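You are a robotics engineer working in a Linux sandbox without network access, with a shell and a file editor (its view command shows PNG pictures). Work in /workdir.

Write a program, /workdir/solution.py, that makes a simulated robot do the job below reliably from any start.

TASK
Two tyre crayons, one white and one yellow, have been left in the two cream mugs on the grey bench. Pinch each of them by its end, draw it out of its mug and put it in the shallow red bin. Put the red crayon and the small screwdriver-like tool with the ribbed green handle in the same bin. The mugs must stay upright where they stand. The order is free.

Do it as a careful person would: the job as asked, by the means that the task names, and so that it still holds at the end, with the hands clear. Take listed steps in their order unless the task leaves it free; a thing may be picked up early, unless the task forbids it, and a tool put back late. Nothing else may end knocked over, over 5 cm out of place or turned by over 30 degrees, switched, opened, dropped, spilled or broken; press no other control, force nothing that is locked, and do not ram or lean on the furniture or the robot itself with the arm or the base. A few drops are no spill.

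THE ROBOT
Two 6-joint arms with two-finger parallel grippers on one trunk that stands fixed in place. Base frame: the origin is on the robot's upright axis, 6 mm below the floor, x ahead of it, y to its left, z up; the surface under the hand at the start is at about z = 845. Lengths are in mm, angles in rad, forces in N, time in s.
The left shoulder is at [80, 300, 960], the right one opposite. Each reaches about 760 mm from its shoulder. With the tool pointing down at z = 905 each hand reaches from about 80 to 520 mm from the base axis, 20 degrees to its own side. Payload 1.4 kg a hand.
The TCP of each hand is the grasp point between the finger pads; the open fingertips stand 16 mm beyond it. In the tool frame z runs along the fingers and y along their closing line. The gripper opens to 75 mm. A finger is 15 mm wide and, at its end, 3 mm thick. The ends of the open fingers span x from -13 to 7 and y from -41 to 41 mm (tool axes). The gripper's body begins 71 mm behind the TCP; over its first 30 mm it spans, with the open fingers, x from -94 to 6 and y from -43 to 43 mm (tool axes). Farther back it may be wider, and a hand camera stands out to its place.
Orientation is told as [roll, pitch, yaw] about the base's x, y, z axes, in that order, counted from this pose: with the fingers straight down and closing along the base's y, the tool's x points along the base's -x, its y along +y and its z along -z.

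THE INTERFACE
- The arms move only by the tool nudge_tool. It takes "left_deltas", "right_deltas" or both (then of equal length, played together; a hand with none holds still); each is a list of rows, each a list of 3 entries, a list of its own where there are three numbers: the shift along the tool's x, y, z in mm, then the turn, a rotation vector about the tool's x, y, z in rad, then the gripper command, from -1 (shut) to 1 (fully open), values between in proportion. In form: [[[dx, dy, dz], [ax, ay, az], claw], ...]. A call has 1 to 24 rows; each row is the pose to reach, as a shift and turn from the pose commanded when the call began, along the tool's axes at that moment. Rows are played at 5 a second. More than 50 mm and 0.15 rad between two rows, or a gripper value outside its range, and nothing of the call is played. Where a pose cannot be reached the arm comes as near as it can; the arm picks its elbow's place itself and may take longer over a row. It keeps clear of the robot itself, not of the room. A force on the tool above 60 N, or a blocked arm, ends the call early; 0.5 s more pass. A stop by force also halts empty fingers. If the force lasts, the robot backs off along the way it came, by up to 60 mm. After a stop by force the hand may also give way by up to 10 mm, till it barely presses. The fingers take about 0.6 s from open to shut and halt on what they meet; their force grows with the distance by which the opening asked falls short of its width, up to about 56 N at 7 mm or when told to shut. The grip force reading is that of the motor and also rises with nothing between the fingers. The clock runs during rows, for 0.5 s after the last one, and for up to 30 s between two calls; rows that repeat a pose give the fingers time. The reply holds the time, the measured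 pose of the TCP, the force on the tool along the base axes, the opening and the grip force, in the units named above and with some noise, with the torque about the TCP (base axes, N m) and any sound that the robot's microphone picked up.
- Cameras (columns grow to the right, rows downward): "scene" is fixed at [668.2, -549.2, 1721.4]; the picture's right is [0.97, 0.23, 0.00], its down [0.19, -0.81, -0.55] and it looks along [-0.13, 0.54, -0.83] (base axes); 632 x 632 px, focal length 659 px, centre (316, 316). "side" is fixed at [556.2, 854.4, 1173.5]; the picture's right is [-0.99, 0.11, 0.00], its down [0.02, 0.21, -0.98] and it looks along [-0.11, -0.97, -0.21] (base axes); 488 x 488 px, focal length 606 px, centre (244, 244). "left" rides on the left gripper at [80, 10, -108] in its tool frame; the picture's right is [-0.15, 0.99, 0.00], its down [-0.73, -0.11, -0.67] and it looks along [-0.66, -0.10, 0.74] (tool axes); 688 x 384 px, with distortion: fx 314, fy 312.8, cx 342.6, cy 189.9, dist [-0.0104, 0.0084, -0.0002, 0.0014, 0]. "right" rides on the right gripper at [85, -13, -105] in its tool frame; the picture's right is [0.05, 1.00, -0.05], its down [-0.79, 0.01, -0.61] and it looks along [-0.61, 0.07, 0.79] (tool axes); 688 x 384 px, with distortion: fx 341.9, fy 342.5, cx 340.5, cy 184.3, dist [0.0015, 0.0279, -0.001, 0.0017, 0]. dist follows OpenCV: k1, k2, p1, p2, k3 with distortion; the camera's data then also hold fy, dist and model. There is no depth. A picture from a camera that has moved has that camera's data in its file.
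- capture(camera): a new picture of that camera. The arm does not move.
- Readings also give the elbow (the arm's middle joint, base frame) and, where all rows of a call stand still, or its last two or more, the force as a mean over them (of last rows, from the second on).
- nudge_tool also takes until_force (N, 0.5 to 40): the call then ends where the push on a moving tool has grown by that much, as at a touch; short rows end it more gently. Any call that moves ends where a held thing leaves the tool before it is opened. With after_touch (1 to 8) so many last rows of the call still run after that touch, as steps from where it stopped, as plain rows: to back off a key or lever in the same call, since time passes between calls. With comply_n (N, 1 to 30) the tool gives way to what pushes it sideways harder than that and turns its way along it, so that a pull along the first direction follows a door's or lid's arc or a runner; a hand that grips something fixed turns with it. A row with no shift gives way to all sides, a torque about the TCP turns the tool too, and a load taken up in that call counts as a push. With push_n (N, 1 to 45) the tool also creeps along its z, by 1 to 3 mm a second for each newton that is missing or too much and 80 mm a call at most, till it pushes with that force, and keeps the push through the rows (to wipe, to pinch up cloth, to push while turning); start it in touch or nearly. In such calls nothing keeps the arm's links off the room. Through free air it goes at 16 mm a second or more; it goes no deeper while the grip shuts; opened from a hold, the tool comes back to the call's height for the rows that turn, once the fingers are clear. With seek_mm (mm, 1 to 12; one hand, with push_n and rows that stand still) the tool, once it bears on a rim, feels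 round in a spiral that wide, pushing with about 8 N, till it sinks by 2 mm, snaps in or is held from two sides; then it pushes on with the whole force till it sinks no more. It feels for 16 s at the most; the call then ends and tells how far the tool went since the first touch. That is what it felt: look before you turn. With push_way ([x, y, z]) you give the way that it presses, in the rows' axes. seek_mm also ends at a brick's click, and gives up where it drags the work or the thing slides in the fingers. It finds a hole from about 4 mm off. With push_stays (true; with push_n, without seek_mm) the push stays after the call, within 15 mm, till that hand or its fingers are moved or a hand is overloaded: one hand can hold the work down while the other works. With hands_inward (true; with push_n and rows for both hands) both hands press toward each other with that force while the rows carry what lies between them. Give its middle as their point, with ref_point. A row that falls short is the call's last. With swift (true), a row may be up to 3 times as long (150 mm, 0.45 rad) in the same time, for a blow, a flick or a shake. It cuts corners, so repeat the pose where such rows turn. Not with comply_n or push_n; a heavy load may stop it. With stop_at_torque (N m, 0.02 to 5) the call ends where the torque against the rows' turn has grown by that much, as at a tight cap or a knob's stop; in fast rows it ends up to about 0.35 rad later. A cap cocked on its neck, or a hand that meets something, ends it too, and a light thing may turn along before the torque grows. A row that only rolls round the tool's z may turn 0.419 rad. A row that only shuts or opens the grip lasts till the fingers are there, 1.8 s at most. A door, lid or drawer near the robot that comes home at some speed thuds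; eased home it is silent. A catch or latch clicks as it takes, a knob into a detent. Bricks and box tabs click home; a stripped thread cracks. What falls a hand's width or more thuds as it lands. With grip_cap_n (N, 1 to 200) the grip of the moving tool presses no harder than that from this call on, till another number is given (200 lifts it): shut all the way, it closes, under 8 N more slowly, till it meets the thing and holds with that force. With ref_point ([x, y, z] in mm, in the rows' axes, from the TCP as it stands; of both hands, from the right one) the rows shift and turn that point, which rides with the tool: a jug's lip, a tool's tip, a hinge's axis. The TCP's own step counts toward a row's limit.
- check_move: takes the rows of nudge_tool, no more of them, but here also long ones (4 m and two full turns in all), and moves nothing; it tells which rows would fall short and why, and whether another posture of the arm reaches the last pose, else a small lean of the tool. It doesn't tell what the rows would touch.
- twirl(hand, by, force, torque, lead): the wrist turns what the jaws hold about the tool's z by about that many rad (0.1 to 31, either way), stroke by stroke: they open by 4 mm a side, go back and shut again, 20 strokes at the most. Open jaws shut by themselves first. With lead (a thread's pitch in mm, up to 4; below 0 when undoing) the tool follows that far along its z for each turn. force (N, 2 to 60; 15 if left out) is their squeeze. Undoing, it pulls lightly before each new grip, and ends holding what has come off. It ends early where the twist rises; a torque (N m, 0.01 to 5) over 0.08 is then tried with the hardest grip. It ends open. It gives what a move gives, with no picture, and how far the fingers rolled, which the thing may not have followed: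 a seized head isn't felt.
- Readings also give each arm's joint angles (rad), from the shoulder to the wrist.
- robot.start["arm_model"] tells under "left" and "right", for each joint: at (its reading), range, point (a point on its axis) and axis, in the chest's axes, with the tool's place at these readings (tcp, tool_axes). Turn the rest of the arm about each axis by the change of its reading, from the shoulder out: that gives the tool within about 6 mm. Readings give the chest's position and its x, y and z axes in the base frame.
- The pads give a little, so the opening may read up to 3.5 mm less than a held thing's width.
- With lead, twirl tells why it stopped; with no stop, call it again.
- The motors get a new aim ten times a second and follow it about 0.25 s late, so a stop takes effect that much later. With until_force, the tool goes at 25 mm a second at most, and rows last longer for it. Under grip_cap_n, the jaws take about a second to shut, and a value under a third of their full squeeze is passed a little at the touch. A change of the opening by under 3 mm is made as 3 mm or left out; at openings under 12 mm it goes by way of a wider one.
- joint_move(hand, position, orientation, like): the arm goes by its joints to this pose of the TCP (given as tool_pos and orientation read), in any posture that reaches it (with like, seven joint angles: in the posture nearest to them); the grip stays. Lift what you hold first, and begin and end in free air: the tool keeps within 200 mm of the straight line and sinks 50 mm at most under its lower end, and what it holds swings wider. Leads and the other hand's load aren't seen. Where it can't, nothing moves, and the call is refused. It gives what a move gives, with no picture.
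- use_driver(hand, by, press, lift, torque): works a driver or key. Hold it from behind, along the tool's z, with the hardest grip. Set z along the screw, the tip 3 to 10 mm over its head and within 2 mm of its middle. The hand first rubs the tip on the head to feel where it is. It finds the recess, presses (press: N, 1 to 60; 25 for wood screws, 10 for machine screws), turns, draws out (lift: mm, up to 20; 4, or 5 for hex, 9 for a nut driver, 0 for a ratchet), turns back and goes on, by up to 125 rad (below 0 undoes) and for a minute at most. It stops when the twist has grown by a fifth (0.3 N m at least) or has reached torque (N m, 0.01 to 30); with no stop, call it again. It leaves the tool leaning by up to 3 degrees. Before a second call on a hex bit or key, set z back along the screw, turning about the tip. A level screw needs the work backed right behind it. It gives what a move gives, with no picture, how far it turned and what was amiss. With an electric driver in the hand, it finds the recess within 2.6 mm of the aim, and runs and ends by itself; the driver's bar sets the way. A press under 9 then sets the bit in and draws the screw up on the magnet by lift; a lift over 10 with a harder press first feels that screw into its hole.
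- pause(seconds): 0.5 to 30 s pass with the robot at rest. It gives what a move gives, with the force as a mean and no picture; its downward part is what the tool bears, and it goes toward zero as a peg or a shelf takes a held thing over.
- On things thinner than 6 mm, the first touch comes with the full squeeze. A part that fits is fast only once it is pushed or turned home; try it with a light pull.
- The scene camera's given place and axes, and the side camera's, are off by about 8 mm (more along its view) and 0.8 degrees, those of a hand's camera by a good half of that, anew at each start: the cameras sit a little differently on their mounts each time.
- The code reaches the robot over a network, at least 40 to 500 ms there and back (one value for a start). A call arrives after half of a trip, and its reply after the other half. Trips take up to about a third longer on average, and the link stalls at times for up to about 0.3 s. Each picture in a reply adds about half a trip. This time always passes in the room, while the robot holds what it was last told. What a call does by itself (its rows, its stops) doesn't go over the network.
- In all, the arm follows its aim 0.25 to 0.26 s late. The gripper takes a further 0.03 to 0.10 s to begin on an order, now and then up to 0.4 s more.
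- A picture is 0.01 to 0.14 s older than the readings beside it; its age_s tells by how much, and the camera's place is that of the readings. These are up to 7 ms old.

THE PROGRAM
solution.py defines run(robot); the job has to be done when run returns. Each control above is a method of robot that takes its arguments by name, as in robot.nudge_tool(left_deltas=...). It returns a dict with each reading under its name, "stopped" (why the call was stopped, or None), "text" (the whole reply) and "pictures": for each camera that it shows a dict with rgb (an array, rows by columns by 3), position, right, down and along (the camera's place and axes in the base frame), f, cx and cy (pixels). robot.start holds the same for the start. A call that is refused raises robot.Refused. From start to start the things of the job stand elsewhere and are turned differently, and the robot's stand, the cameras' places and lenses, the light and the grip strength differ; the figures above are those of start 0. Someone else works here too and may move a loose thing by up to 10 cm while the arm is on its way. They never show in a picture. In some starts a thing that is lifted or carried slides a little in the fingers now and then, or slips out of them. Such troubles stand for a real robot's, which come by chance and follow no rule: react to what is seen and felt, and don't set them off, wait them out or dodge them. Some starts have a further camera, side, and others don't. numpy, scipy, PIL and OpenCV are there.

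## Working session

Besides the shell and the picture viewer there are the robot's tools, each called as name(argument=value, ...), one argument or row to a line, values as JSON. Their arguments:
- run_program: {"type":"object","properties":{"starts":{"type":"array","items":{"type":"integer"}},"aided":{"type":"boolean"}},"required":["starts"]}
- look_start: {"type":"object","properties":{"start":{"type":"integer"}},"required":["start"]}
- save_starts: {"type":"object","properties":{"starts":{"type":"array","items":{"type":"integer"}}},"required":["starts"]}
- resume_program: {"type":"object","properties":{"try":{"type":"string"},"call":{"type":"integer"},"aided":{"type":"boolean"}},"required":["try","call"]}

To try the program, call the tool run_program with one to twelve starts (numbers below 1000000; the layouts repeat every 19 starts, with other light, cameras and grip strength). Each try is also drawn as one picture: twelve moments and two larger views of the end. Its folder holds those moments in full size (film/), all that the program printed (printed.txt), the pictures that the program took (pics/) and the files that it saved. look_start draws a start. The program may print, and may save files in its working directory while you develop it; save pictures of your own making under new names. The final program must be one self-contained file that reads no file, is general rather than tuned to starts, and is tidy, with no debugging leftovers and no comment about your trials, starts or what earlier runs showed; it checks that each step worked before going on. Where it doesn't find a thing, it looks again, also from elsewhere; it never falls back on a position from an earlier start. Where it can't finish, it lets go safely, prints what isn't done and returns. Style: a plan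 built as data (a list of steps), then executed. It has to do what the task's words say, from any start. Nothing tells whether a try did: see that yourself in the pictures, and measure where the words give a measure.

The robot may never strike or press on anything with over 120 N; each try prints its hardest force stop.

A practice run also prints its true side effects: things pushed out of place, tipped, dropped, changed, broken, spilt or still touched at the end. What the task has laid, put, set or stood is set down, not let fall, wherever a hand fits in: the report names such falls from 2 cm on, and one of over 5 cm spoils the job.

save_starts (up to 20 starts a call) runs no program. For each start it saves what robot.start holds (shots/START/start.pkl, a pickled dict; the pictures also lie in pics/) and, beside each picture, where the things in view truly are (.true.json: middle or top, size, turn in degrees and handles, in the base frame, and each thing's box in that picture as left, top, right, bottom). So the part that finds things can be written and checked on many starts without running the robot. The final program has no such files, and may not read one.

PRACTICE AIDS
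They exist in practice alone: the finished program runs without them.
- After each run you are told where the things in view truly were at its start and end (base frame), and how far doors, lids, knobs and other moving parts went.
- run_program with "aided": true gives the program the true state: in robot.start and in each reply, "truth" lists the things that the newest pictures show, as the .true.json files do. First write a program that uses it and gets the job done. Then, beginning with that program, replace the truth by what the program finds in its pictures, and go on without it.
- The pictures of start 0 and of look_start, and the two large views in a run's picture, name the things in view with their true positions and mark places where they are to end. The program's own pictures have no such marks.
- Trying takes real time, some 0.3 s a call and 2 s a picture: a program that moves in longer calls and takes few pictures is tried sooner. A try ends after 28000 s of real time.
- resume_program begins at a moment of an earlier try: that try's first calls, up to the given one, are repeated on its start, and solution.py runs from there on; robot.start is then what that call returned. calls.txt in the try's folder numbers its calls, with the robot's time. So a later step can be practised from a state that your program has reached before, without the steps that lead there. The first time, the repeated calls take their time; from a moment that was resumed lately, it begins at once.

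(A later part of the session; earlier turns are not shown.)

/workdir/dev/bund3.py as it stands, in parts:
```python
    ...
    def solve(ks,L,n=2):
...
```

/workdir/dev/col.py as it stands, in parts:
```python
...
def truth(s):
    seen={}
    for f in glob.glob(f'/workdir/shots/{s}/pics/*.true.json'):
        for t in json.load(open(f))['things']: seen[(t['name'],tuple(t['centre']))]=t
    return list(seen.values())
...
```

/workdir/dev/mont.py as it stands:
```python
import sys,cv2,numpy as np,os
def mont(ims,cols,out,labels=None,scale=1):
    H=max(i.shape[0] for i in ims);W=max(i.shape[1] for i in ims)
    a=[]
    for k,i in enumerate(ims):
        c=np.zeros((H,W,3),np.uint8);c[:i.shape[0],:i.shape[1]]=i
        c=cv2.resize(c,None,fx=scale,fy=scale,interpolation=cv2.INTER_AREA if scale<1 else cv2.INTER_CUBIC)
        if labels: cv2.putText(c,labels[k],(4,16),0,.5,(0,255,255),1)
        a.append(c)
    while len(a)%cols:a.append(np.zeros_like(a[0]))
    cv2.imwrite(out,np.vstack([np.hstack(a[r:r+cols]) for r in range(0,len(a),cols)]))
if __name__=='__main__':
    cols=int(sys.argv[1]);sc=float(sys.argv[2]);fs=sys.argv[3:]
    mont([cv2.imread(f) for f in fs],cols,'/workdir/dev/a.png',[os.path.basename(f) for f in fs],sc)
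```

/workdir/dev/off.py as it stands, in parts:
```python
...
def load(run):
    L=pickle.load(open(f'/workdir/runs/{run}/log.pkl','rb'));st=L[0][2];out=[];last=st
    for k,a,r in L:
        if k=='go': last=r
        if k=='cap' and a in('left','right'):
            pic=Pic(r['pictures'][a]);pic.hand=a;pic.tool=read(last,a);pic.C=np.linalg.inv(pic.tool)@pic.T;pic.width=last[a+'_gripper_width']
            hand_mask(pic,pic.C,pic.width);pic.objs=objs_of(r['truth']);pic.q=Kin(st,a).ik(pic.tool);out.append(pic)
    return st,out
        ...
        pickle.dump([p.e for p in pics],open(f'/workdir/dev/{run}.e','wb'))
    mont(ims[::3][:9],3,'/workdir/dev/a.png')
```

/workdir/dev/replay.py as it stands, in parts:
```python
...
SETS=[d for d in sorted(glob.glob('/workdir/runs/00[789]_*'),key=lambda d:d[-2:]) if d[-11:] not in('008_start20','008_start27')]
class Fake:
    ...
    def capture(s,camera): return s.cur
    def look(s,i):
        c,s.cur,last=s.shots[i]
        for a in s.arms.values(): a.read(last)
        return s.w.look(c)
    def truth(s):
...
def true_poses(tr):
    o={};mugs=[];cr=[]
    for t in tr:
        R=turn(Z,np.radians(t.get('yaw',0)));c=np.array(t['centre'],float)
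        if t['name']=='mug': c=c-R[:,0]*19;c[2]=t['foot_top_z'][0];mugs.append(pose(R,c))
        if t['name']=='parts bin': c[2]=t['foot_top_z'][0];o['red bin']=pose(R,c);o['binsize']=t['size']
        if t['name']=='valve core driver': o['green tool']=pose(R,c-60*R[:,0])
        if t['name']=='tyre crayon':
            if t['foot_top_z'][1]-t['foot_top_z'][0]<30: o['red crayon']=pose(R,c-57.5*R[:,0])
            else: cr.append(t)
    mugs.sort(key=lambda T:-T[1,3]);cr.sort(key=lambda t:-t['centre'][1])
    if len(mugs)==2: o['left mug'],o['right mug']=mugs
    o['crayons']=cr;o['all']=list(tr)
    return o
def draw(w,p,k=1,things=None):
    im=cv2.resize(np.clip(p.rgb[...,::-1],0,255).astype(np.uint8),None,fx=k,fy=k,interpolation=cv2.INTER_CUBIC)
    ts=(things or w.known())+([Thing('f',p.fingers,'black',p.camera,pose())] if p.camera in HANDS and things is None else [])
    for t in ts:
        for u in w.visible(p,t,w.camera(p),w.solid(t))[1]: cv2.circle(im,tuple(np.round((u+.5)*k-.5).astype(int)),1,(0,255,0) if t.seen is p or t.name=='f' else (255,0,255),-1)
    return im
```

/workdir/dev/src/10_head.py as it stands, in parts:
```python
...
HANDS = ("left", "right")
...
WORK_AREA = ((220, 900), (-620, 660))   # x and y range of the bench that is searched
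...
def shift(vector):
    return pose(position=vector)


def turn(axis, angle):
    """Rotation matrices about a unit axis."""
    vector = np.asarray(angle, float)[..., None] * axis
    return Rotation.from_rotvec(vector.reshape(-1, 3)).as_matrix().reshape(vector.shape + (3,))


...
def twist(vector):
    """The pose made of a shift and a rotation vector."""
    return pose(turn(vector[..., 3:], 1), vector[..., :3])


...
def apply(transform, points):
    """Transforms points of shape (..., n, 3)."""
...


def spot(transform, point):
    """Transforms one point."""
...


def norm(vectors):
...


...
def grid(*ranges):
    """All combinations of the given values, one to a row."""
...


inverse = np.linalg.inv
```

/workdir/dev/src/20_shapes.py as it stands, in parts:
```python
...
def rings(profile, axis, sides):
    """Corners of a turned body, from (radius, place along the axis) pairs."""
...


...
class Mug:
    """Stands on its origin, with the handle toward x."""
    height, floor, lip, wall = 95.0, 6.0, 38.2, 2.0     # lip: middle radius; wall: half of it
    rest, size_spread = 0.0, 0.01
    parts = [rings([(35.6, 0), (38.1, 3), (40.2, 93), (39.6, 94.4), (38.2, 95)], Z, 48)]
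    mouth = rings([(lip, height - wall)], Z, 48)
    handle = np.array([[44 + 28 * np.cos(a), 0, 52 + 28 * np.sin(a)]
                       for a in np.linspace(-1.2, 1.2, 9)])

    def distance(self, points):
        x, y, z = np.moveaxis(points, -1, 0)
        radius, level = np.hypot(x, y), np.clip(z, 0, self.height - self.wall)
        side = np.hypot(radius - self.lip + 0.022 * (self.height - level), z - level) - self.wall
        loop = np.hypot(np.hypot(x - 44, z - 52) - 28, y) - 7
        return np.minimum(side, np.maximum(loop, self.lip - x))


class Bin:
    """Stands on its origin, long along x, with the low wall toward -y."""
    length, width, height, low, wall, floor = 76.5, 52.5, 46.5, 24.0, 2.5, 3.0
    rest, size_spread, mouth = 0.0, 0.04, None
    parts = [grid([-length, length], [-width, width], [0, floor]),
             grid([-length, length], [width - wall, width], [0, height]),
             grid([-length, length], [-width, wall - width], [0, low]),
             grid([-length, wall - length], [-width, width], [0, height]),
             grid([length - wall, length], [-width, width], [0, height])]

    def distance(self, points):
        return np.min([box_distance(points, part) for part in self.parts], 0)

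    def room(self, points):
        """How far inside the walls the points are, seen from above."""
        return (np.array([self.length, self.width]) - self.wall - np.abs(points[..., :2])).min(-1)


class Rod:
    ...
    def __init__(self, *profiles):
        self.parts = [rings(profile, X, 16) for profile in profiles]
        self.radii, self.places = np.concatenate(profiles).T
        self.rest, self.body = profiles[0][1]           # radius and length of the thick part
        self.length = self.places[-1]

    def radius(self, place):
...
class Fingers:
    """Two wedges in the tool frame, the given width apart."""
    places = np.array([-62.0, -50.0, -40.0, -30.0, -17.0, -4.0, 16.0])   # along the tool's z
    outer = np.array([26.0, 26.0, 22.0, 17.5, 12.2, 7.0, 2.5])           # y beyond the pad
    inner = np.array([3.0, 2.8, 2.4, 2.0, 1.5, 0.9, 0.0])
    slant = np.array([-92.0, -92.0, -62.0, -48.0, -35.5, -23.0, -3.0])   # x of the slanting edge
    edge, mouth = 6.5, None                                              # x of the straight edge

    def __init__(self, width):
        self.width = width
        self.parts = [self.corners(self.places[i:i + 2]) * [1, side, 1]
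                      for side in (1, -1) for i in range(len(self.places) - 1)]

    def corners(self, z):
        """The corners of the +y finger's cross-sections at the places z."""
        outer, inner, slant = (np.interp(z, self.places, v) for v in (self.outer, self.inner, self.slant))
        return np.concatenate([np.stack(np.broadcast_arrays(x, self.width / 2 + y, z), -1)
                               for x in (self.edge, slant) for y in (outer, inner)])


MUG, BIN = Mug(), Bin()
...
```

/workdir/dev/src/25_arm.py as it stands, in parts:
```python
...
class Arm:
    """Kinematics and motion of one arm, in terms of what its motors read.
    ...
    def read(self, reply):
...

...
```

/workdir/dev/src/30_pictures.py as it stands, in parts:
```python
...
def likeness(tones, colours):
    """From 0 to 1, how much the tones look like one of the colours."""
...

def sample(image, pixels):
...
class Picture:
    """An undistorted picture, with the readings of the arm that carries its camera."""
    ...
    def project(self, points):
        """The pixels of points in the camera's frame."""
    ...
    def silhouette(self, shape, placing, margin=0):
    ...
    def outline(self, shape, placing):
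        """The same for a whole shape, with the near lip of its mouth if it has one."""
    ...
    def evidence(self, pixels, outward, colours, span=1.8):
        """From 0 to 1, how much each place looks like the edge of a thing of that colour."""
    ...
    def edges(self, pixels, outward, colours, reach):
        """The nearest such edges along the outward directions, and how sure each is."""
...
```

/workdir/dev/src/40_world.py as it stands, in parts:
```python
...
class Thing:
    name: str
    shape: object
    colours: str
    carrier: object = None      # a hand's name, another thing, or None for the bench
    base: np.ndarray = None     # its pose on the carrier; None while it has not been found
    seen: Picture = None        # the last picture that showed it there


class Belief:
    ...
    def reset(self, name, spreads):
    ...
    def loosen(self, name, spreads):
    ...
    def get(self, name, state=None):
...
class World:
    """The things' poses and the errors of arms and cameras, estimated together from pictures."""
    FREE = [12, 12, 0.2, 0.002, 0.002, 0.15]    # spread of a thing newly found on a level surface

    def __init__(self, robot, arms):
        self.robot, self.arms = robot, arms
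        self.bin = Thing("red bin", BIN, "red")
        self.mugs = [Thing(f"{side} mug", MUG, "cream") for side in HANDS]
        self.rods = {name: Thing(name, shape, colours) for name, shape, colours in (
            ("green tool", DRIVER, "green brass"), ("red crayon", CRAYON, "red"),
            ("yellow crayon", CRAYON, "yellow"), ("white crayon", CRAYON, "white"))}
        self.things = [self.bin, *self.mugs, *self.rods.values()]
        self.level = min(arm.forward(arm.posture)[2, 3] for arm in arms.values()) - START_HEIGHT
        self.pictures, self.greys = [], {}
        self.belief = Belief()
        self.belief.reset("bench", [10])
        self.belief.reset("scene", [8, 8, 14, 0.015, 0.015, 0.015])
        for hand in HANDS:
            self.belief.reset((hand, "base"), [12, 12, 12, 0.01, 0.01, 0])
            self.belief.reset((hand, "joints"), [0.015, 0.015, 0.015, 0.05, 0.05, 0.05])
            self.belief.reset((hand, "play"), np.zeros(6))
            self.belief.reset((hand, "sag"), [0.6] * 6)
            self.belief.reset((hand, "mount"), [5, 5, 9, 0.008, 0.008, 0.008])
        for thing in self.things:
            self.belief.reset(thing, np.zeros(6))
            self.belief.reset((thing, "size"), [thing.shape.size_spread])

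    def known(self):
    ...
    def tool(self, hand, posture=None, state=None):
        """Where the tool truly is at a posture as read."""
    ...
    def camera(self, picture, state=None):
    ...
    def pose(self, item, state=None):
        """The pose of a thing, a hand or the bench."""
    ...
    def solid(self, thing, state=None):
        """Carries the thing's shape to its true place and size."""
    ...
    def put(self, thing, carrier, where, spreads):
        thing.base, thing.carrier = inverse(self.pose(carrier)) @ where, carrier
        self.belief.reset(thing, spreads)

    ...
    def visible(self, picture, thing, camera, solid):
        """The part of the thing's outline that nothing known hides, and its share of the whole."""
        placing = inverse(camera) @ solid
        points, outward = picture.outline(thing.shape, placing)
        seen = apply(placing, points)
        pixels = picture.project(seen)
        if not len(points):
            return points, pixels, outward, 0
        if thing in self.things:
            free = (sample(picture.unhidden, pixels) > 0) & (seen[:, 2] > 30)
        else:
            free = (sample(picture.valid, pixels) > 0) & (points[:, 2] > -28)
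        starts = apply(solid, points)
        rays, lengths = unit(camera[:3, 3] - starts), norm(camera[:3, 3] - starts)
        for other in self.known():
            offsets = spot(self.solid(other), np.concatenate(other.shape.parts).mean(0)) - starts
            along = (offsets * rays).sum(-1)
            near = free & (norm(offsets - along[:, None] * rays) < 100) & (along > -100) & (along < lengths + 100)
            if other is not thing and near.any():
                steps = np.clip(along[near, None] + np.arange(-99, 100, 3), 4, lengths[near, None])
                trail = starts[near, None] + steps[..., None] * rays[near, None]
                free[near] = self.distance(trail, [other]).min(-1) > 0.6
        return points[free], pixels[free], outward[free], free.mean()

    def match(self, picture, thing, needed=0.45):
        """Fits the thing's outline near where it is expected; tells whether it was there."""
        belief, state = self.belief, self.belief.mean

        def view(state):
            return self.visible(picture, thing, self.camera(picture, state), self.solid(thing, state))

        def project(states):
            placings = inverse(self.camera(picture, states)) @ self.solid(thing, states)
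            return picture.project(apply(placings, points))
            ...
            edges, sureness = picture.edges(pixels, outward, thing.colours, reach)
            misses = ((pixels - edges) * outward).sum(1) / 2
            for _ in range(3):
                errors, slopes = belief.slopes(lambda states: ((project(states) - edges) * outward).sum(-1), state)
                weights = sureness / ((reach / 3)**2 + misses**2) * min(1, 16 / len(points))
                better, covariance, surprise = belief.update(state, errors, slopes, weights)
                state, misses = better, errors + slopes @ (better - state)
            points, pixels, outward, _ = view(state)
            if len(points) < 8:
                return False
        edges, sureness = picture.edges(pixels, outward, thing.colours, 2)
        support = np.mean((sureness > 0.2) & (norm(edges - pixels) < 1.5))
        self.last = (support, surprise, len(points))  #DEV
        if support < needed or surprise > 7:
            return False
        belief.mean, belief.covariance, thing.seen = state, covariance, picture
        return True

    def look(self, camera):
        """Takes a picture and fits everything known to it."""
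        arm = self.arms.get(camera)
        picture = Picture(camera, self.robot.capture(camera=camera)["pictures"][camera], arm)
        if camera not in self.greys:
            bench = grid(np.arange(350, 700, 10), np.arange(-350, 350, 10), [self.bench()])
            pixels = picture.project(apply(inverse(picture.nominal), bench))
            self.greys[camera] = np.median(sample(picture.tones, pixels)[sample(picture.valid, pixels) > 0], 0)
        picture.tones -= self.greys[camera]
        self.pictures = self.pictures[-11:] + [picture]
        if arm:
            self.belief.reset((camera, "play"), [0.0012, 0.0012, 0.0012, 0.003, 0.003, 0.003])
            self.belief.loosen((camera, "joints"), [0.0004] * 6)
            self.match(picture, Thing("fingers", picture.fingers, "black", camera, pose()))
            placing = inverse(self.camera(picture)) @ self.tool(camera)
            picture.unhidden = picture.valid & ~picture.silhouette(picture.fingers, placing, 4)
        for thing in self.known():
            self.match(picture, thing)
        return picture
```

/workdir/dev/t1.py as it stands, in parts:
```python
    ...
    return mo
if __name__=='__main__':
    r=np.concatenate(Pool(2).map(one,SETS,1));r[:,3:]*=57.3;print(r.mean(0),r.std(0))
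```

View /tmp/o_26.png

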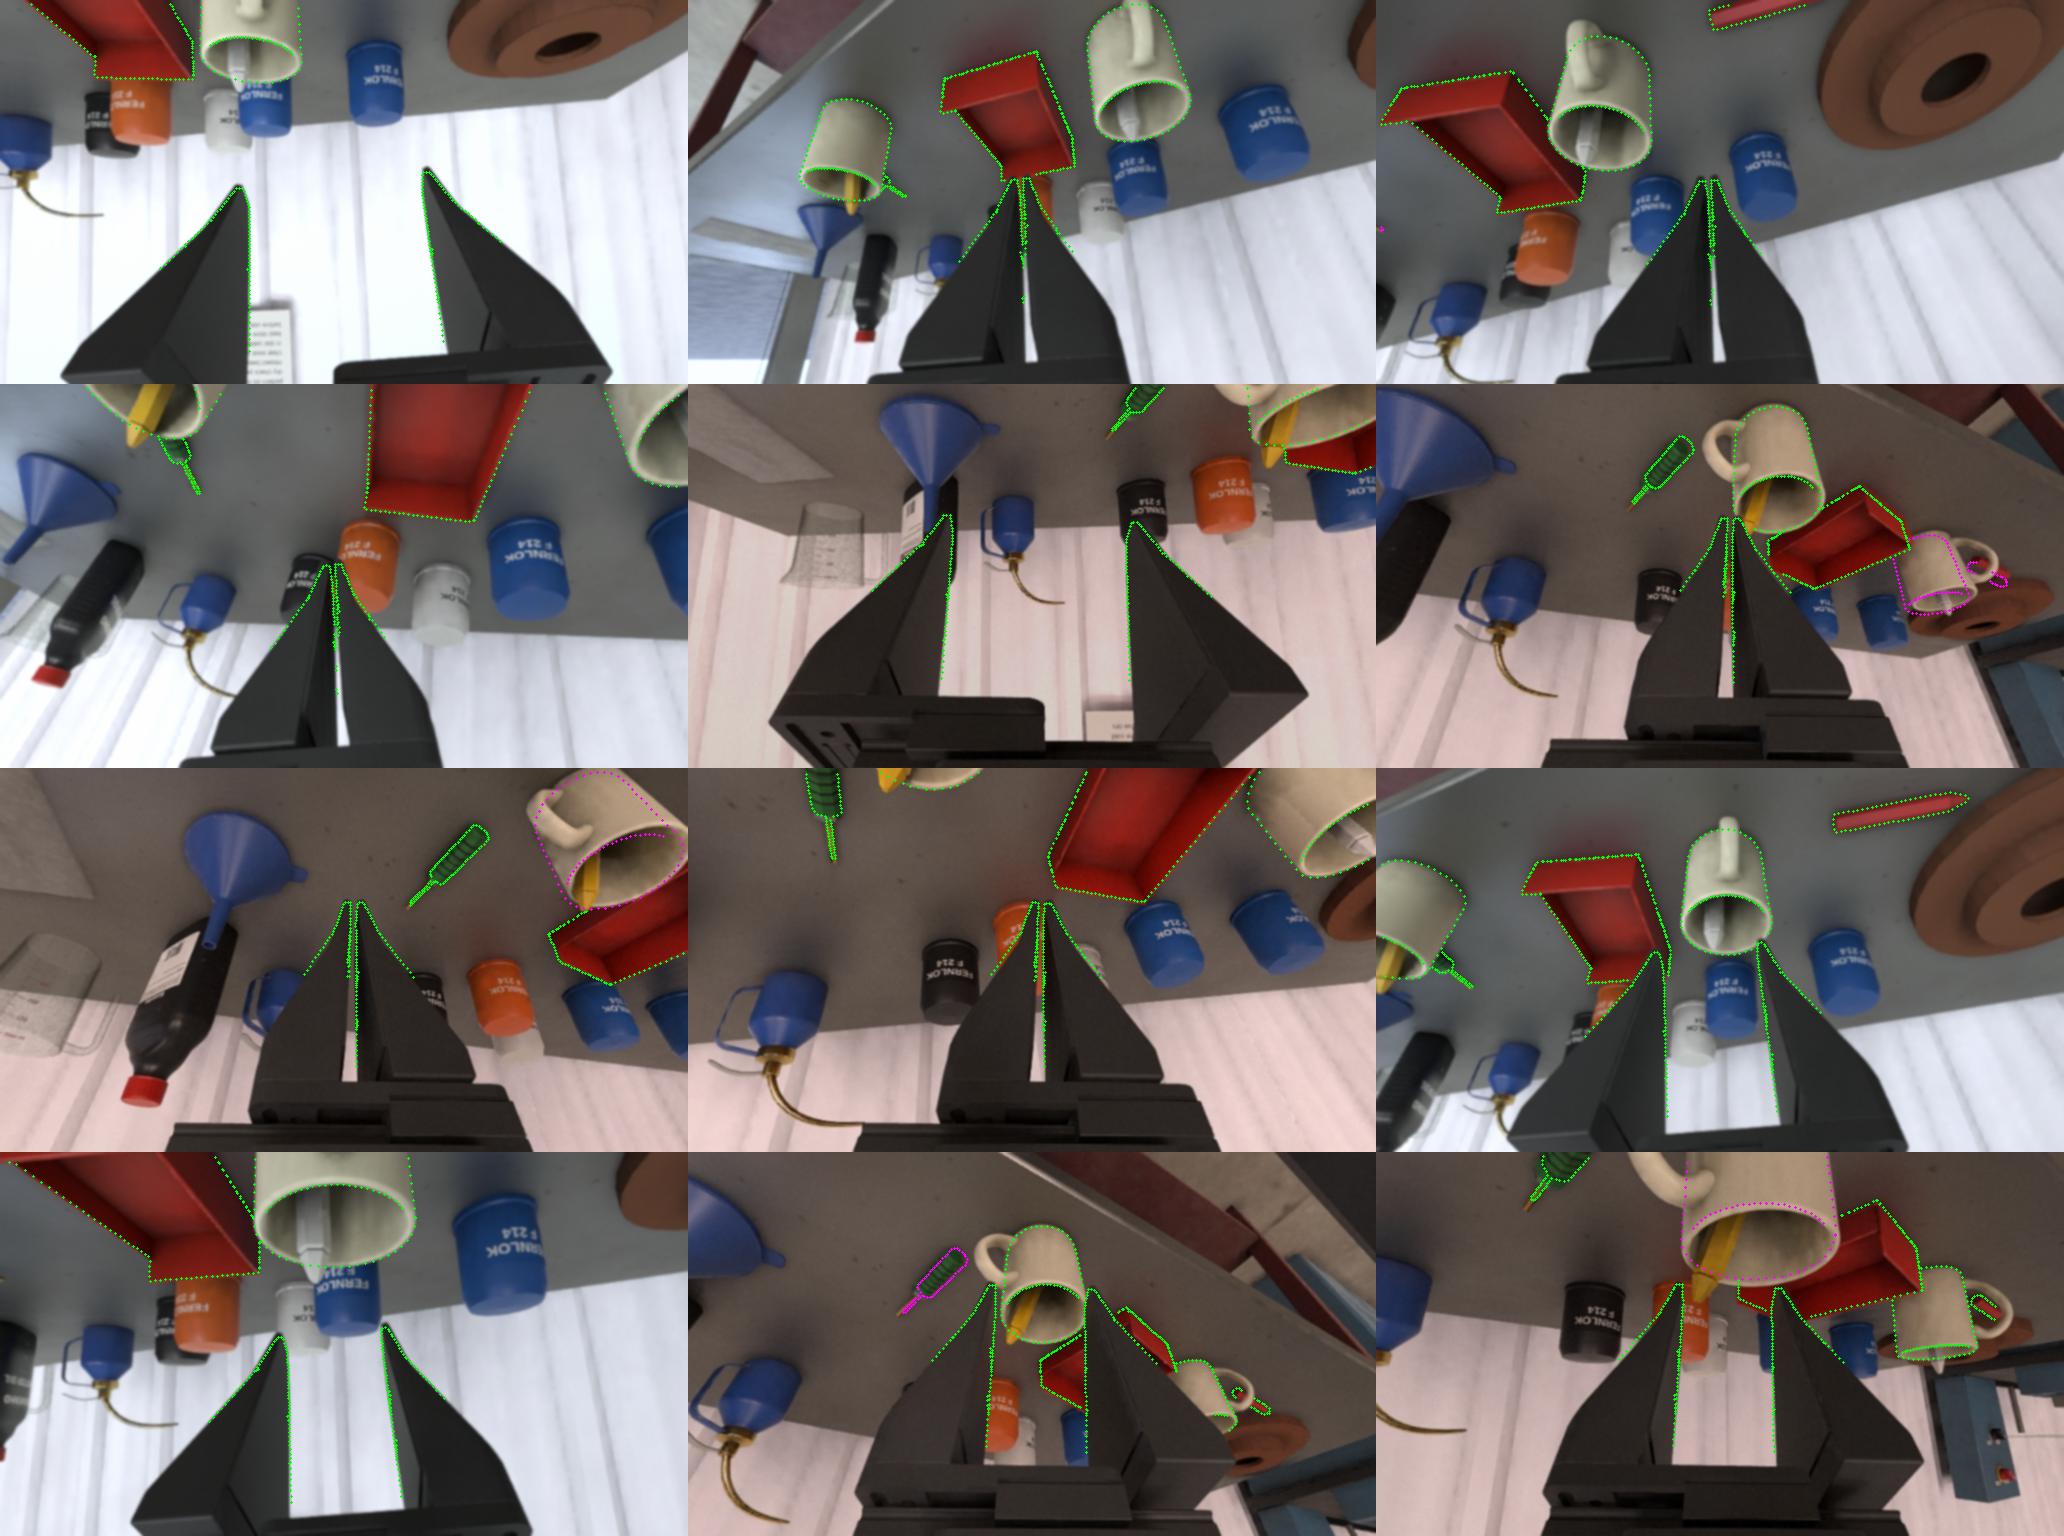

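```bash
cd /workdir && sed -i 's/"black": ((-9, -8, -0.3, 0.4), .*/"black": ((-9, -8, 0.0, 1.2), (-0.5, -0.25, 0.25, 0.6), (-0.6, -0.3, 0.3, 0.6)),/' dev/src/30_pictures.py && cat > dev/t2.py <<'E'
from replay import *
from scipy.optimize import least_squares
cams=[]
for d in SETS:
    f=Fake(d);w=f.w
    for h,ii in (('left',(0,3,6,7)),('right',(1,8,11,12))):
        ps=[f.look(i) for i in ii]
        for p in ps: p.tones=p.tones.astype(np.float16);p.rgb=p.rgb.astype(np.float16)
        cams.append([ps,w.belief.get((h,'mount')).copy()])
places=np.array([-62,-50,-40,-30,-20,-10,0,8,16.])
x=np.r_[[np.interp(places,Fingers.places,v) for v in (Fingers.outer,Fingers.inner,Fingers.inner,Fingers.slant)]]
x0=x.copy()
class F:
    mouth=None
    def __init__(s,width,x):
        o,i1,i2,sl=x;e=np.full(len(places),6.5)
        C=np.stack([np.c_[a,width/2+b,places] for a,b in((e,o),(e,i1),(sl,i2),(sl,i2+1))],1)
        s.parts=[C[k:k+2].reshape(-1,3)*[1,sg,1] for sg in(1,-1) for k in range(len(places)-1)]
        s.C=C
def lines(width,x):
    C=F(width,x).C;z=np.arange(-38,15.9,1.5)
    P=np.stack([np.stack([np.interp(z,places,C[:,k,a]) for a in range(3)],-1) for k in range(3)]).reshape(-1,3)
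    tip=np.array([C[-1,0]*t+C[-1,1]*(1-t) for t in (.35,.45,.55,.65)])
    P=np.vstack([P,tip]);return np.vstack([P,P*[1,-1,1]])
for it,reach in enumerate((6,5,4,3,3,2,2)):
    n=x.size;N=n+6*len(cams);sig=np.r_[np.full(n,1.5),np.tile([3,3,6,.006,.006,.006],len(cams))]
    sig[:n].reshape(4,-1)[3]=2;sig[:n].reshape(4,-1)[1:3,-1]=.3
    H=np.diag(sig**-2.);g=np.r_[(x-x0).ravel(),np.concatenate([c[1] for c in cams])]*sig**-2.;R=[]
    for ci,(ps,m) in enumerate(cams):
        for p in ps:
            p.tones=p.tones.astype(np.float32);p.rgb=p.rgb.astype(np.float32)
            pl=inverse(p.mount@twist(m));wd=p.fingers.width
            op,on=p.outline(F(wd,x),pl);P=lines(wd,x);U=p.project(apply(pl,P));ou=p.project(apply(pl,op))
            j=norm(P[:,None]-op).argmin(1);nn=on[j];tip=P[:,2]>15.99;nn[tip]=[0,-1]
            ok=(np.abs(((U-ou[j])*nn).sum(1))<.3)&(norm(P-op[j])<2)|tip
            ok&=sample(p.valid,U)>0
            E,su=p.edges(U[ok],nn[ok],'black',reach)
            def f(v): return ((p.project(apply(inverse(p.mount@twist(v[n:])),lines(wd,v[:n].reshape(4,-1))[ok]))-E)*nn[ok]).sum(1)
            v=np.r_[x.ravel(),m];r=f(v);J=np.array([f(v+d)-r for d in np.eye(n+6)*1e-4]).T/1e-4
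            wt=su/((reach/4)**2+r**2)*.3;idx=np.r_[np.arange(n),n+6*ci+np.arange(6)]
            H[np.ix_(idx,idx)]+=J.T*wt@J;g[idx]+=J.T@(wt*r);R.append(r[su>.3])
            p.tones=p.tones.astype(np.float16);p.rgb=p.rgb.astype(np.float16)
    d=-np.linalg.solve(H,g);x=x+d[:n].reshape(4,-1)
    for ci,c in enumerate(cams): c[1]=c[1]+d[n+6*ci:][:6]
    M=np.array([c[1] for c in cams])*[1,1,1,57,57,57];print(np.median(np.abs(np.concatenate(R))),M.mean(0),M.std(0))
print(places);print(x)
ims=[]
for ps,m in cams[2:5]:
  for p in ps[:3]:
    k=3;im=cv2.resize(np.clip(p.rgb[...,::-1].astype(np.float32)*1.5,0,255).astype(np.uint8),None,fx=k,fy=k,interpolation=cv2.INTER_CUBIC);pl=inverse(p.mount@twist(m))
    for u in p.project(apply(pl,p.outline(F(p.fingers.width,x),pl)[0])): cv2.circle(im,tuple(np.round((u+.5)*k-.5).astype(int)),1,(0,255,0),-1)
    u=(p.project(spot(pl,[6,p.fingers.width/2,16]))*k).astype(int);ims.append(im[u[1]-40:u[1]+400,u[0]-150:u[0]+350])
mont(ims,3,'/workdir/dev/a.png')
E
python3 dev/t2.py
```

```text
0.9989690678228424 [ 0.47 -0.75  0.33 -0.05  0.03  0.04] [2.95 2.75 5.28 0.15 0.2  0.2 ]
0.4803789227183126 [ 0.45 -0.5   0.44 -0.1   0.03  0.04] [2.97 2.73 5.32 0.15 0.25 0.23]
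0.3849450896165143 [ 0.46 -0.31  0.29 -0.11  0.03  0.05] [2.99 2.72 5.31 0.17 0.28 0.24]
0.33990287611480235 [ 0.45 -0.2   0.17 -0.1   0.03  0.06] [3.01 2.73 5.31 0.2  0.3  0.25]
0.32026509678267817 [ 0.46 -0.06  0.08 -0.07  0.03  0.06] [3.02 2.74 5.31 0.21 0.31 0.26]
0.29944447885721204 [ 0.46 -0.02  0.05 -0.06  0.03  0.07] [3.04 2.76 5.32 0.23 0.33 0.26]
0.2849810025157041 [ 0.47  0.05  0.01 -0.04  0.02  0.07] [3.04 2.76 5.33 0.24 0.34 0.27]
[-62. -50. -40. -30. -20. -10.   0.   8.  16.]
[[ 26.    26.    19.77  15.6   11.37   7.4    5.71   4.25   2.82]
 [  3.     2.8    2.65   2.     1.32   0.64   0.08  -0.16   0.15]
 [  3.     2.8    2.87   2.09   1.52   0.88   0.2    0.1    0.13]
 [-92.   -92.   -56.09 -46.11 -37.31 -28.13 -18.9  -11.94  -4.47]]
```

View /workdir/dev/a.png

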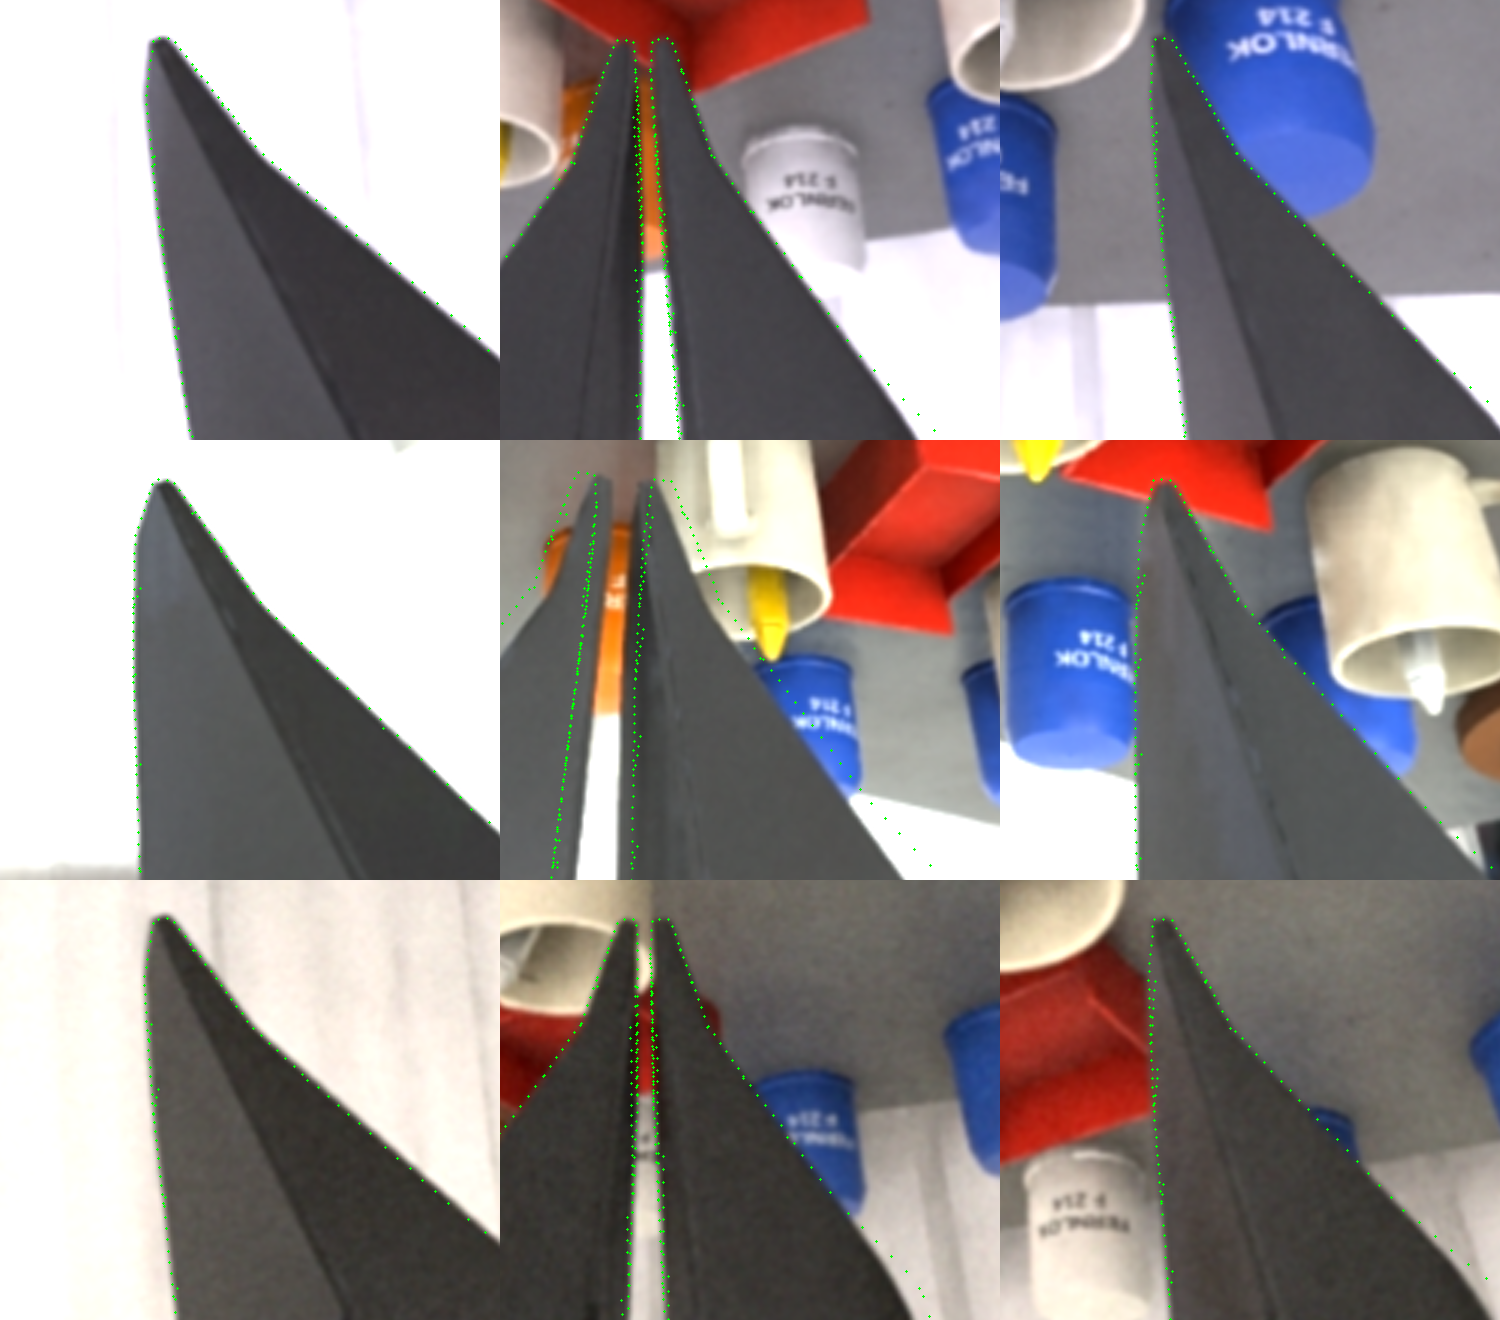

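```bash
cd /workdir && python3 - <<'E'
import re
s=open('dev/src/20_shapes.py').read()
i=s.index('    places = np.array([-62.0');j=s.index('    edge, mouth')
s=s[:i]+'''    places = np.array([-62.0, -50.0, -46.0, -10.0, 0.0, 16.0])      # along the tool's z
    outer = np.array([24.0, 24.0, 22.3, 7.4, 5.7, 2.8])             # y beyond the pad
    inner = np.array([3.4, 3.4, 3.1, 0.75, 0.1, 0.1])
    slant = np.array([-92.0, -92.0, -61.3, -28.1, -19.0, -4.5])     # x of the slanting edge
'''+s[j:]
s=s.replace("6.5, None                                              # x","6.5, None                                         # x")
s=s.replace('''    rest, size_spread = 0.0, 0.01
''','''    rest, middle, size_spread = 0.0, 48 * Z, 0.01
''').replace("rest, size_spread, mouth = 0.0, 0.04, None","rest, middle, size_spread, mouth = 0.0, 20 * Z, 0.04, None")
s=s.replace("        self.length = self.places[-1]\n","        self.length, self.middle = self.places[-1], self.body / 2 * X\n")
open('dev/src/20_shapes.py','w').write(s)

s=open('dev/src/40_world.py').read()
s=s.replace("    seen: Picture = None        # the last picture that showed it there","    views: tuple = ()           # the pictures that have shown it there")
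s=s.replace('''        for hand in HANDS:
            self.belief.reset((hand, "base"), [12, 12, 12, 0.01, 0.01, 0])
            self.belief.reset((hand, "joints"), [0.015, 0.015, 0.015, 0.05, 0.05, 0.05])
            self.belief.reset((hand, "play"), np.zeros(6))
            self.belief.reset((hand, "sag"), [0.6] * 6)
            self.belief.reset((hand, "mount"), [5, 5, 9, 0.008, 0.008, 0.008])
''','''        for hand, name in itertools.product(HANDS, self.ARM_ERRORS):
            self.belief.reset((hand, name), self.ARM_ERRORS[name])
''')
s=s.replace('''on a level surface
''','''on a level surface
    ARM_ERRORS = {"base": [12, 12, 12, 0.01, 0.01, 0], "joints": [0.015] * 3 + [0.05] * 3,
                  "play": [0.0012] * 3 + [0.003] * 3, "sag": [0.6] * 6, "mount": [4, 4, 7] + [0.007] * 3}
''')
s=s.replace("thing.base, thing.carrier = inverse(self.pose(carrier)) @ where, carrier","thing.base, thing.carrier, thing.views = inverse(self.pose(carrier)) @ where, carrier, ()")
s=s.replace("np.concatenate(other.shape.parts).mean(0)","other.shape.middle")
s=s.replace('''is expected; tells whether it was there."""''','''is expected.

        Gives the share of the outline that was found, or None where too little is in view.
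        """''')
s=s.replace('''            if len(points) < 8:
                return False''','''            if len(points) < 8:
                return 0''').replace('''surprise > 7:
            return False
        belief.mean, belief.covariance, thing.seen = state, covariance, picture
        return True
''','''surprise > 7:
            return 0
        belief.mean, belief.covariance = state, covariance
        return support
''')
i=s.index('    def look(self')
s=s[:i]+'''    def capture(self, camera):
        picture = Picture(camera, self.robot.capture(camera=camera)["pictures"][camera], self.arms.get(camera))
        if camera not in self.greys:
            bench = grid(np.arange(350, 700, 10), np.arange(-350, 350, 10), [self.bench()])
            pixels = picture.project(apply(inverse(picture.nominal), bench))
            self.greys[camera] = np.median(sample(picture.tones, pixels)[sample(picture.valid, pixels) > 0], 0)
        picture.tones -= self.greys[camera]
        if camera in HANDS:
            self.match(picture, Thing("fingers", picture.fingers, "black", camera, pose()))
            placing = inverse(self.camera(picture)) @ self.tool(camera)
            picture.unhidden = picture.valid & ~picture.silhouette(picture.fingers, placing, 4)
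        return picture

    def fit(self, picture):
        """Fits all known things to the picture, doubting the arm's errors anew if they fit badly."""
        belief, hand = self.belief, picture.camera
        before, outcomes = (belief.mean, belief.covariance), []
        for doubt in (0.01, 0.3, 1) if hand in HANDS else (0,):
            belief.mean, belief.covariance = (values.copy() for values in before)
            if doubt:
                belief.reset((hand, "play"), self.ARM_ERRORS["play"])
                for name in ("base", "joints"):
                    belief.loosen((hand, name), np.multiply(doubt, self.ARM_ERRORS[name]))
            shares = {thing: self.match(picture, thing) for thing in self.known()[::-1 if doubt == 1 else 1]}
            found = [thing for thing in shares if shares[thing]]
            if not outcomes or len(found) > 1:
                merit = sum(shares[thing] for thing in found) - 0.4 * bool(outcomes)
                outcomes.append((merit, belief.mean, belief.covariance, found))
            if sum(share - 0.7 for share in shares.values() if share is not None) >= 0:
                break
        _, belief.mean, belief.covariance, found = max(outcomes, key=lambda outcome: outcome[0])
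        picture.pose = self.camera(picture)
        for thing in found:
            thing.views = thing.views[-7:] + (picture,)
        return picture

    def look(self, camera):
        return self.fit(self.capture(camera))


'''
open('dev/src/40_world.py','w').write(s)
s=open('dev/replay.py').read()
s=s.replace("t.seen is p","p in t.views").replace('''    def look(s,i):''','''    def look(s,i): return s.w.fit(s.take(i))
    def take(s,i):''').replace("return s.w.look(c)","return s.w.capture(c)")
s=s.replace("(things or w.known())+([Thing('f',p.fingers,'black',p.camera,pose())] if p.camera in HANDS and things is None else [])","things or w.known()").replace("w.visible(p,t,w.camera(p)","w.visible(p,t,p.pose")
open('dev/replay.py','w').write(s)
E
cat > dev/src/45_find.py <<'E'
# ------------------------------------------------------------------------------ finding

def candidates(world, picture, thing):
    """Places on the bench where the picture shows such a thing: (merit, pose), best first."""
    shape, to_camera = thing.shape, inverse(picture.pose)
    others = [other for other in world.known() if thing not in (other, other.carrier)]
    free = picture.unhidden.copy()
    for other in others:
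        free &= ~picture.silhouette(other.shape, to_camera @ world.solid(other), 2)
    level = world.bench() + shape.rest + shape.middle[2]
    cells = grid(*(np.arange(*ends, 40) for ends in WORK_AREA), [level])
    shifts = grid(np.arange(-20, 21, 4), np.arange(-20, 21, 4), [0])
    pixels = picture.project(apply(to_camera, cells[:, None] + shifts))
    cover = (likeness(sample(picture.tones, pixels), thing.colours.split()[0]) * sample(free, pixels)).mean(1)
    order = np.argsort(-cover)[:300 if shape is MUG else 16]
    results = []
    for cell in cells[order[cover[order] > (0.05 if shape.rest else 0.6)]]:
        span = max(1.8, 3 * picture.focal[0] / norm(spot(to_camera, cell)))
        for yaw in [0] if shape is MUG else np.radians(np.arange(0, 360, 7.5)):
            where = pose(turn(Z, yaw), cell) @ shift(-shape.middle)
            points, outward = picture.outline(shape, to_camera @ where)
            points, outward = (values[::len(values) // 50 + 1] for values in (points, outward))
            pixels = picture.project(apply(to_camera, apply(where, points) + shifts[:, None]))
            merits = np.where(sample(free, pixels), picture.evidence(pixels, outward, thing.colours, span), 0.25)
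            results.append((merits.mean(1).max(), shift(shifts[merits.mean(1).argmax()]) @ where))
    distinct = []
    for merit, where in sorted(results, key=lambda result: -result[0]):
        if merit > 0.4 and all(norm(spot(where - kept, shape.middle)) > 60 for _, kept in distinct):
            distinct.append((merit, where))
    return distinct[:5]


E
cat > dev/t3.py <<'E'
from replay import *
from multiprocessing import Pool
def truth(s):
    seen={}
    for f in glob.glob(f'/workdir/shots/{s}/pics/*.true.json'):
        for t in json.load(open(f))['things']: seen[(t['name'],tuple(t['centre']))]=t
    return true_poses(list(seen.values()))
class R:
    def __init__(s,k): s.start=pickle.load(open(f'/workdir/shots/{k}/start.pkl','rb'))
    def capture(s,camera): return s.start
def one(k):
    r=R(k);w=World(r,{h:Arm(r,h) for h in HANDS});tr=truth(k);p=w.look('scene');t0=time.process_time();out=''
    for t in (w.bin,w.mugs[0],w.rods['green tool'],w.rods['red crayon']):
        c=candidates(w,p,t);Ts=[tr[n] for n in(('left mug','right mug') if t.shape is MUG else (t.name,)) if n in tr]
        out+=' | '+t.name[-3:]
        for m,T in c[:4 if t.shape is MUG else 2]:
            e=min([norm(spot(T-U,t.shape.middle)) for U in Ts]+[999]);out+=' %d%s'%(m*100,'*' if e<70 else '')
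            if t.shape is MUG:
                Ci=inverse(p.pose)@T;ins=sample(p.tones,p.project(apply(Ci,rings([(12,93),(24,93)],Z,16))));rim=sample(p.tones,p.project(apply(Ci,MUG.mouth)))
                out+='(%d,%d)'%(100*(np.median(rim[:,0])-np.median(ins[:,0])),100*np.median(ins[:,2]+.5*ins[:,1]))
        if c and t.shape is not MUG: w.put(t,None,c[0][1],w.FREE);s=w.match(p,t);out+=' s%s'%(s and int(s*100))
    return '%2d %.1fs'%(k,time.process_time()-t0)+out
if __name__=='__main__': print('\n'.join(Pool(2).map(one,range(60),1)))
E
python3 dev/t3.py
```

```text
 0 1.4s | bin 80* s78 | mug 89*(73,13) 56(-12,0) 49*(83,32) 42*(12,45) | ool 83* s91 | yon 85* 63 s95
 1 1.1s | bin 93* 44 s97 | mug 63(-30,2) 62*(75,32) 45*(-16,18) | ool 81* s92 | yon 90* s78
 2 1.2s | bin 83* 50* s98 | mug 93*(56,18) 92*(34,22) 66(-78,0) 46(-1,-1) | ool 87* 57* s92 | yon 55* s56
 3 1.5s | bin 84* 53 s68 | mug 93*(39,9) 67*(81,25) 53(-3,12) 48(-2,20) | ool 86* s90 | yon 98* 50 s100
 4 1.3s | bin 73* s94 | mug 89*(42,27) 86*(75,22) 58(-24,5) 43*(-5,-4) | ool 73* s91 | yon 89* 47 s81
 5 1.6s | bin 67* s95 | mug 89*(40,11) 61*(52,17) 44(-4,10) 43*(55,57) | ool 52* s52 | yon 83* 45 s82
 6 1.3s | bin 93* 42* s100 | mug 89*(21,25) 88*(53,18) 52(-33,2) 48(0,-3) | ool 82* s81 | yon 74* s79
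 7 1.2s | bin 89* s98 | mug 86*(71,17) 61(-20,-2) 46*(54,25) 43(-1,0) | ool 64* 48 s90 | yon 79* s82
 8 1.3s | bin 92* 40* s100 | mug 92*(72,21) 91*(64,26) 40(0,-8) | ool 93* s94 | yon 90* 42 s96
 9 1.3s | bin 97* s96 | mug 87*(85,34) 69*(70,20) 63(-66,0) 42(-2,1) | ool 91* s96 | yon 92* 46* s100
10 1.2s | bin 94* 43* s99 | mug 92*(63,15) 61(-27,-2) 49*(72,22) | ool 84* s87 | yon 91* s95
11 1.5s | bin 97* s100 | mug 82*(52,29) 81*(63,14) 69(-26,-1) 41(0,0) | ool 57* s64 | yon 75* 41 s75
12 1.2s | bin 79* s87 | mug 87*(88,29) 58(-25,0) | ool 70* 48* s79 | yon 66* 60 s70
13 1.1s | bin 82* 45 s98 | mug 92*(67,20) 80*(66,38) 66(-34,0) 49(-3,-3) | ool 91* s89 | yon 93* s100
14 1.2s | bin 98* 43* s99 | mug 92*(65,17) 85*(80,42) 64(-47,-1) 49*(27,40) | ool 66* s69 | yon 85* s100
15 1.1s | bin | mug 74(-38,-1) 70*(3,14) 41*(20,-3) 41(7,1) | ool 83* s91 | yon 82 71 s68
16 1.4s | bin 60* 55* s64 | mug 85*(75,19) 83*(49,29) 57(-75,2) 44(-19,0) | ool 80* s95 | yon 98* 65 s95
17 1.1s | bin 84* s94 | mug 97*(56,15) 91*(82,22) 54(-59,0) | ool 91* s90 | yon 50* s56
18 1.4s | bin 97* 42* s94 | mug 94*(68,12) 89*(132,31) 52(-24,-4) | ool 79* s84 | yon 94* s100
19 1.3s | bin 93* 44* s99 | mug 87*(28,9) 73(-18,-1) 60*(52,13) 44*(15,0) | ool 81* s88 | yon 95* s100
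20 1.2s | bin 89* s93 | mug 86*(75,16) 71*(54,26) 62(-93,1) 47(2,-1) | ool 69* s86 | yon 89* s100
21 1.1s | bin 73* 41 s96 | mug 94*(64,21) 92*(59,25) 47(-21,1) 41(-6,-3) | ool 88* 41* s96 | yon 96* s100
22 1.5s | bin 98* 47 s98 | mug 93*(61,22) 62(-82,0) 54*(-2,1) 45*(64,12) | ool 69* s80 | yon 95* 51 s100
23 1.1s | bin 58* s74 | mug 96*(51,10) 47*(54,22) 46(47,-5) 44(31,2) | ool 61* s78 | yon 55* s45
24 1.0s | bin 84* s99 | mug 93*(59,14) 64*(73,20) | ool 50* s48 | yon 86* 41* s92
25 1.6s | bin 69* 47* s55 | mug 87*(62,33) 82*(38,17) 50(-4,-3) 50(-26,0) | ool 56* s64 | yon 80* 61 s85
26 1.3s | bin 93* 42* s98 | mug 89*(46,23) 89*(88,33) 62(-33,-1) 48(0,0) | ool 66* s89 | yon 78* s77
27 1.4s | bin 81* 42 s68 | mug 95*(29,9) 94*(88,21) 42(-1,13) | ool 64* s72 | yon 97* 59 s100
28 0.8s | bin 90* 40 s87 | mug 64*(62,28) 56(-95,1) 55*(78,13) 52*(0,2) | ool 87* s94 | yon 89* s100
29 1.3s | bin 90* s96 | mug 94*(50,20) 90*(73,29) 57(1,-4) 51*(14,5) | ool 84* s88 | yon 95* s96
30 1.4s | bin 96* 46* s99 | mug 93*(70,24) 89*(49,31) 51(20,7) 45(6,-6) | ool | yon 97* 50* s100
31 1.2s | bin 52* s0 | mug 95*(38,12) 80*(58,42) 56(-18,-2) 46(-1,8) | ool 48* s55 | yon 98* 50 s97
32 1.2s | bin 76* 45* s96 | mug 80*(117,39) 62(-39,3) 42(0,0) | ool 86* s95 | yon 88* 58 s90
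33 1.2s | bin 98* 41 s96 | mug 89*(92,20) 81*(108,74) 70(-47,-1) 40*(-11,15) | ool 77* s85 | yon 78* s100
34 1.2s | bin 97* 44* s99 | mug 91*(61,27) 71*(57,22) 63(-112,2) 49*(-3,-3) | ool 70* 44 s73 | yon 73* s85
35 1.5s | bin 79* 43* s91 | mug 86*(48,26) 78*(34,20) 58(-70,1) 49(-13,0) | ool 66* s77 | yon 94* s96
36 1.4s | bin 75* 47 s75 | mug 96*(42,13) 80(-42,0) 80*(84,28) 43*(-17,9) | ool 90* s97 | yon 85* 51 s93
37 1.2s | bin 97* 40 s95 | mug 88*(34,25) 79*(67,21) 48(-103,0) 41(0,-3) | ool 89* s87 | yon 98* 41* s88
38 1.4s | bin 75* 43* s69 | mug 83*(34,13) 63*(57,22) 47(-18,-2) 45(0,0) | ool 82* s87 | yon 93* 70 s97
39 1.3s | bin 80* s81 | mug 80*(80,39) 62(-20,-1) 43*(-2,50) 43*(2,15) | ool 73* s88 | yon 90* s81
40 1.1s | bin 91* s99 | mug 91*(62,38) 89*(86,19) 45(-3,-3) 45(-24,1) | ool 90* 56 s94 | yon 98* s100
41 1.5s | bin 94* 49* s89 | mug 93*(40,16) 45(-35,-3) 42(-1,-4) | ool 83* s87 | yon 91* 43 s97
42 1.1s | bin 63* s91 | mug 86*(62,15) 67*(108,26) 58(-14,0) | ool 75* s75 | yon 69* s68
43 1.1s | bin 84* s98 | mug 94*(67,15) 42*(74,21) 40(-2,5) | ool 68* s81 | yon 80* 41* s83
44 1.1s | bin 40* s45 | mug 89*(59,21) 54(-24,3) 44(2,-1) 41*(0,0) | ool 65* s77 | yon 90* s95
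45 1.1s | bin 88* 41 s99 | mug 92*(85,16) 88*(58,26) 46(2,14) 41(0,0) | ool 72* s83 | yon 74* s78
46 0.9s | bin 75* 46 s97 | mug 93*(55,21) 41*(78,36) | ool 83* s85 | yon 97* s100
47 1.1s | bin 98* 42 s91 | mug 92*(62,23) 59*(51,32) 56(-71,0) 41(4,1) | ool 83* s89 | yon 94* s100
48 1.0s | bin 81* s94 | mug 93*(84,14) 92*(57,25) 57(-31,1) 50(-10,0) | ool 91* s97 | yon 86* 43* s100
49 1.3s | bin 94* 43* s100 | mug 88*(60,14) 79*(76,30) 74(-31,0) 43(5,-4) | ool 55* s57 | yon 94* s100
50 1.1s | bin 80* 47* s83 | mug 91*(57,15) 86*(91,32) 54(-8,-1) 46(3,6) | ool | yon 94* s100
51 1.1s | bin 81* 43* s87 | mug 83*(40,46) 82*(60,21) 60(-28,1) 52(-15,-1) | ool 86* s97 | yon 79* s95
52 1.2s | bin 89* 47 s87 | mug 84*(52,29) 70*(72,20) 63(-38,-1) 42(26,102) | ool 70* s78 | yon 96* s100
53 1.2s | bin 98* 43 s99 | mug 93*(65,30) 58(-83,4) 53*(29,23) 40(0,-4) | ool 71* 40* s73 | yon 74* s78
54 1.1s | bin 91* s98 | mug 91*(92,14) 67*(66,32) 55(-17,0) 40(-6,3) | ool 83* s92 | yon 92* s98
55 1.3s | bin 58* s67 | mug 97*(59,16) 61*(92,35) 47(-23,-2) | ool 80* s92 | yon 66* s82
56 1.0s | bin 94* s98 | mug 91*(65,47) 86*(35,19) 56(-28,1) 48*(-6,0) | ool 89* s84 | yon 85* s98
57 1.6s | bin 87* 43 s88 | mug 86*(43,19) 84*(53,23) 59(-10,-2) 47(0,14) | ool 83* s87 | yon 98* 46 s100
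58 1.3s | bin 86* s85 | mug 79*(123,56) 63(-47,1) 53*(89,17) 48(14,0) | ool 78* s93 | yon 91* s100
59 1.1s | bin 82* s98 | mug 96*(65,19) 95*(52,23) 52*(4,-1) 49(-19,2) | ool 86* s86 | yon 98* 44* s100
```

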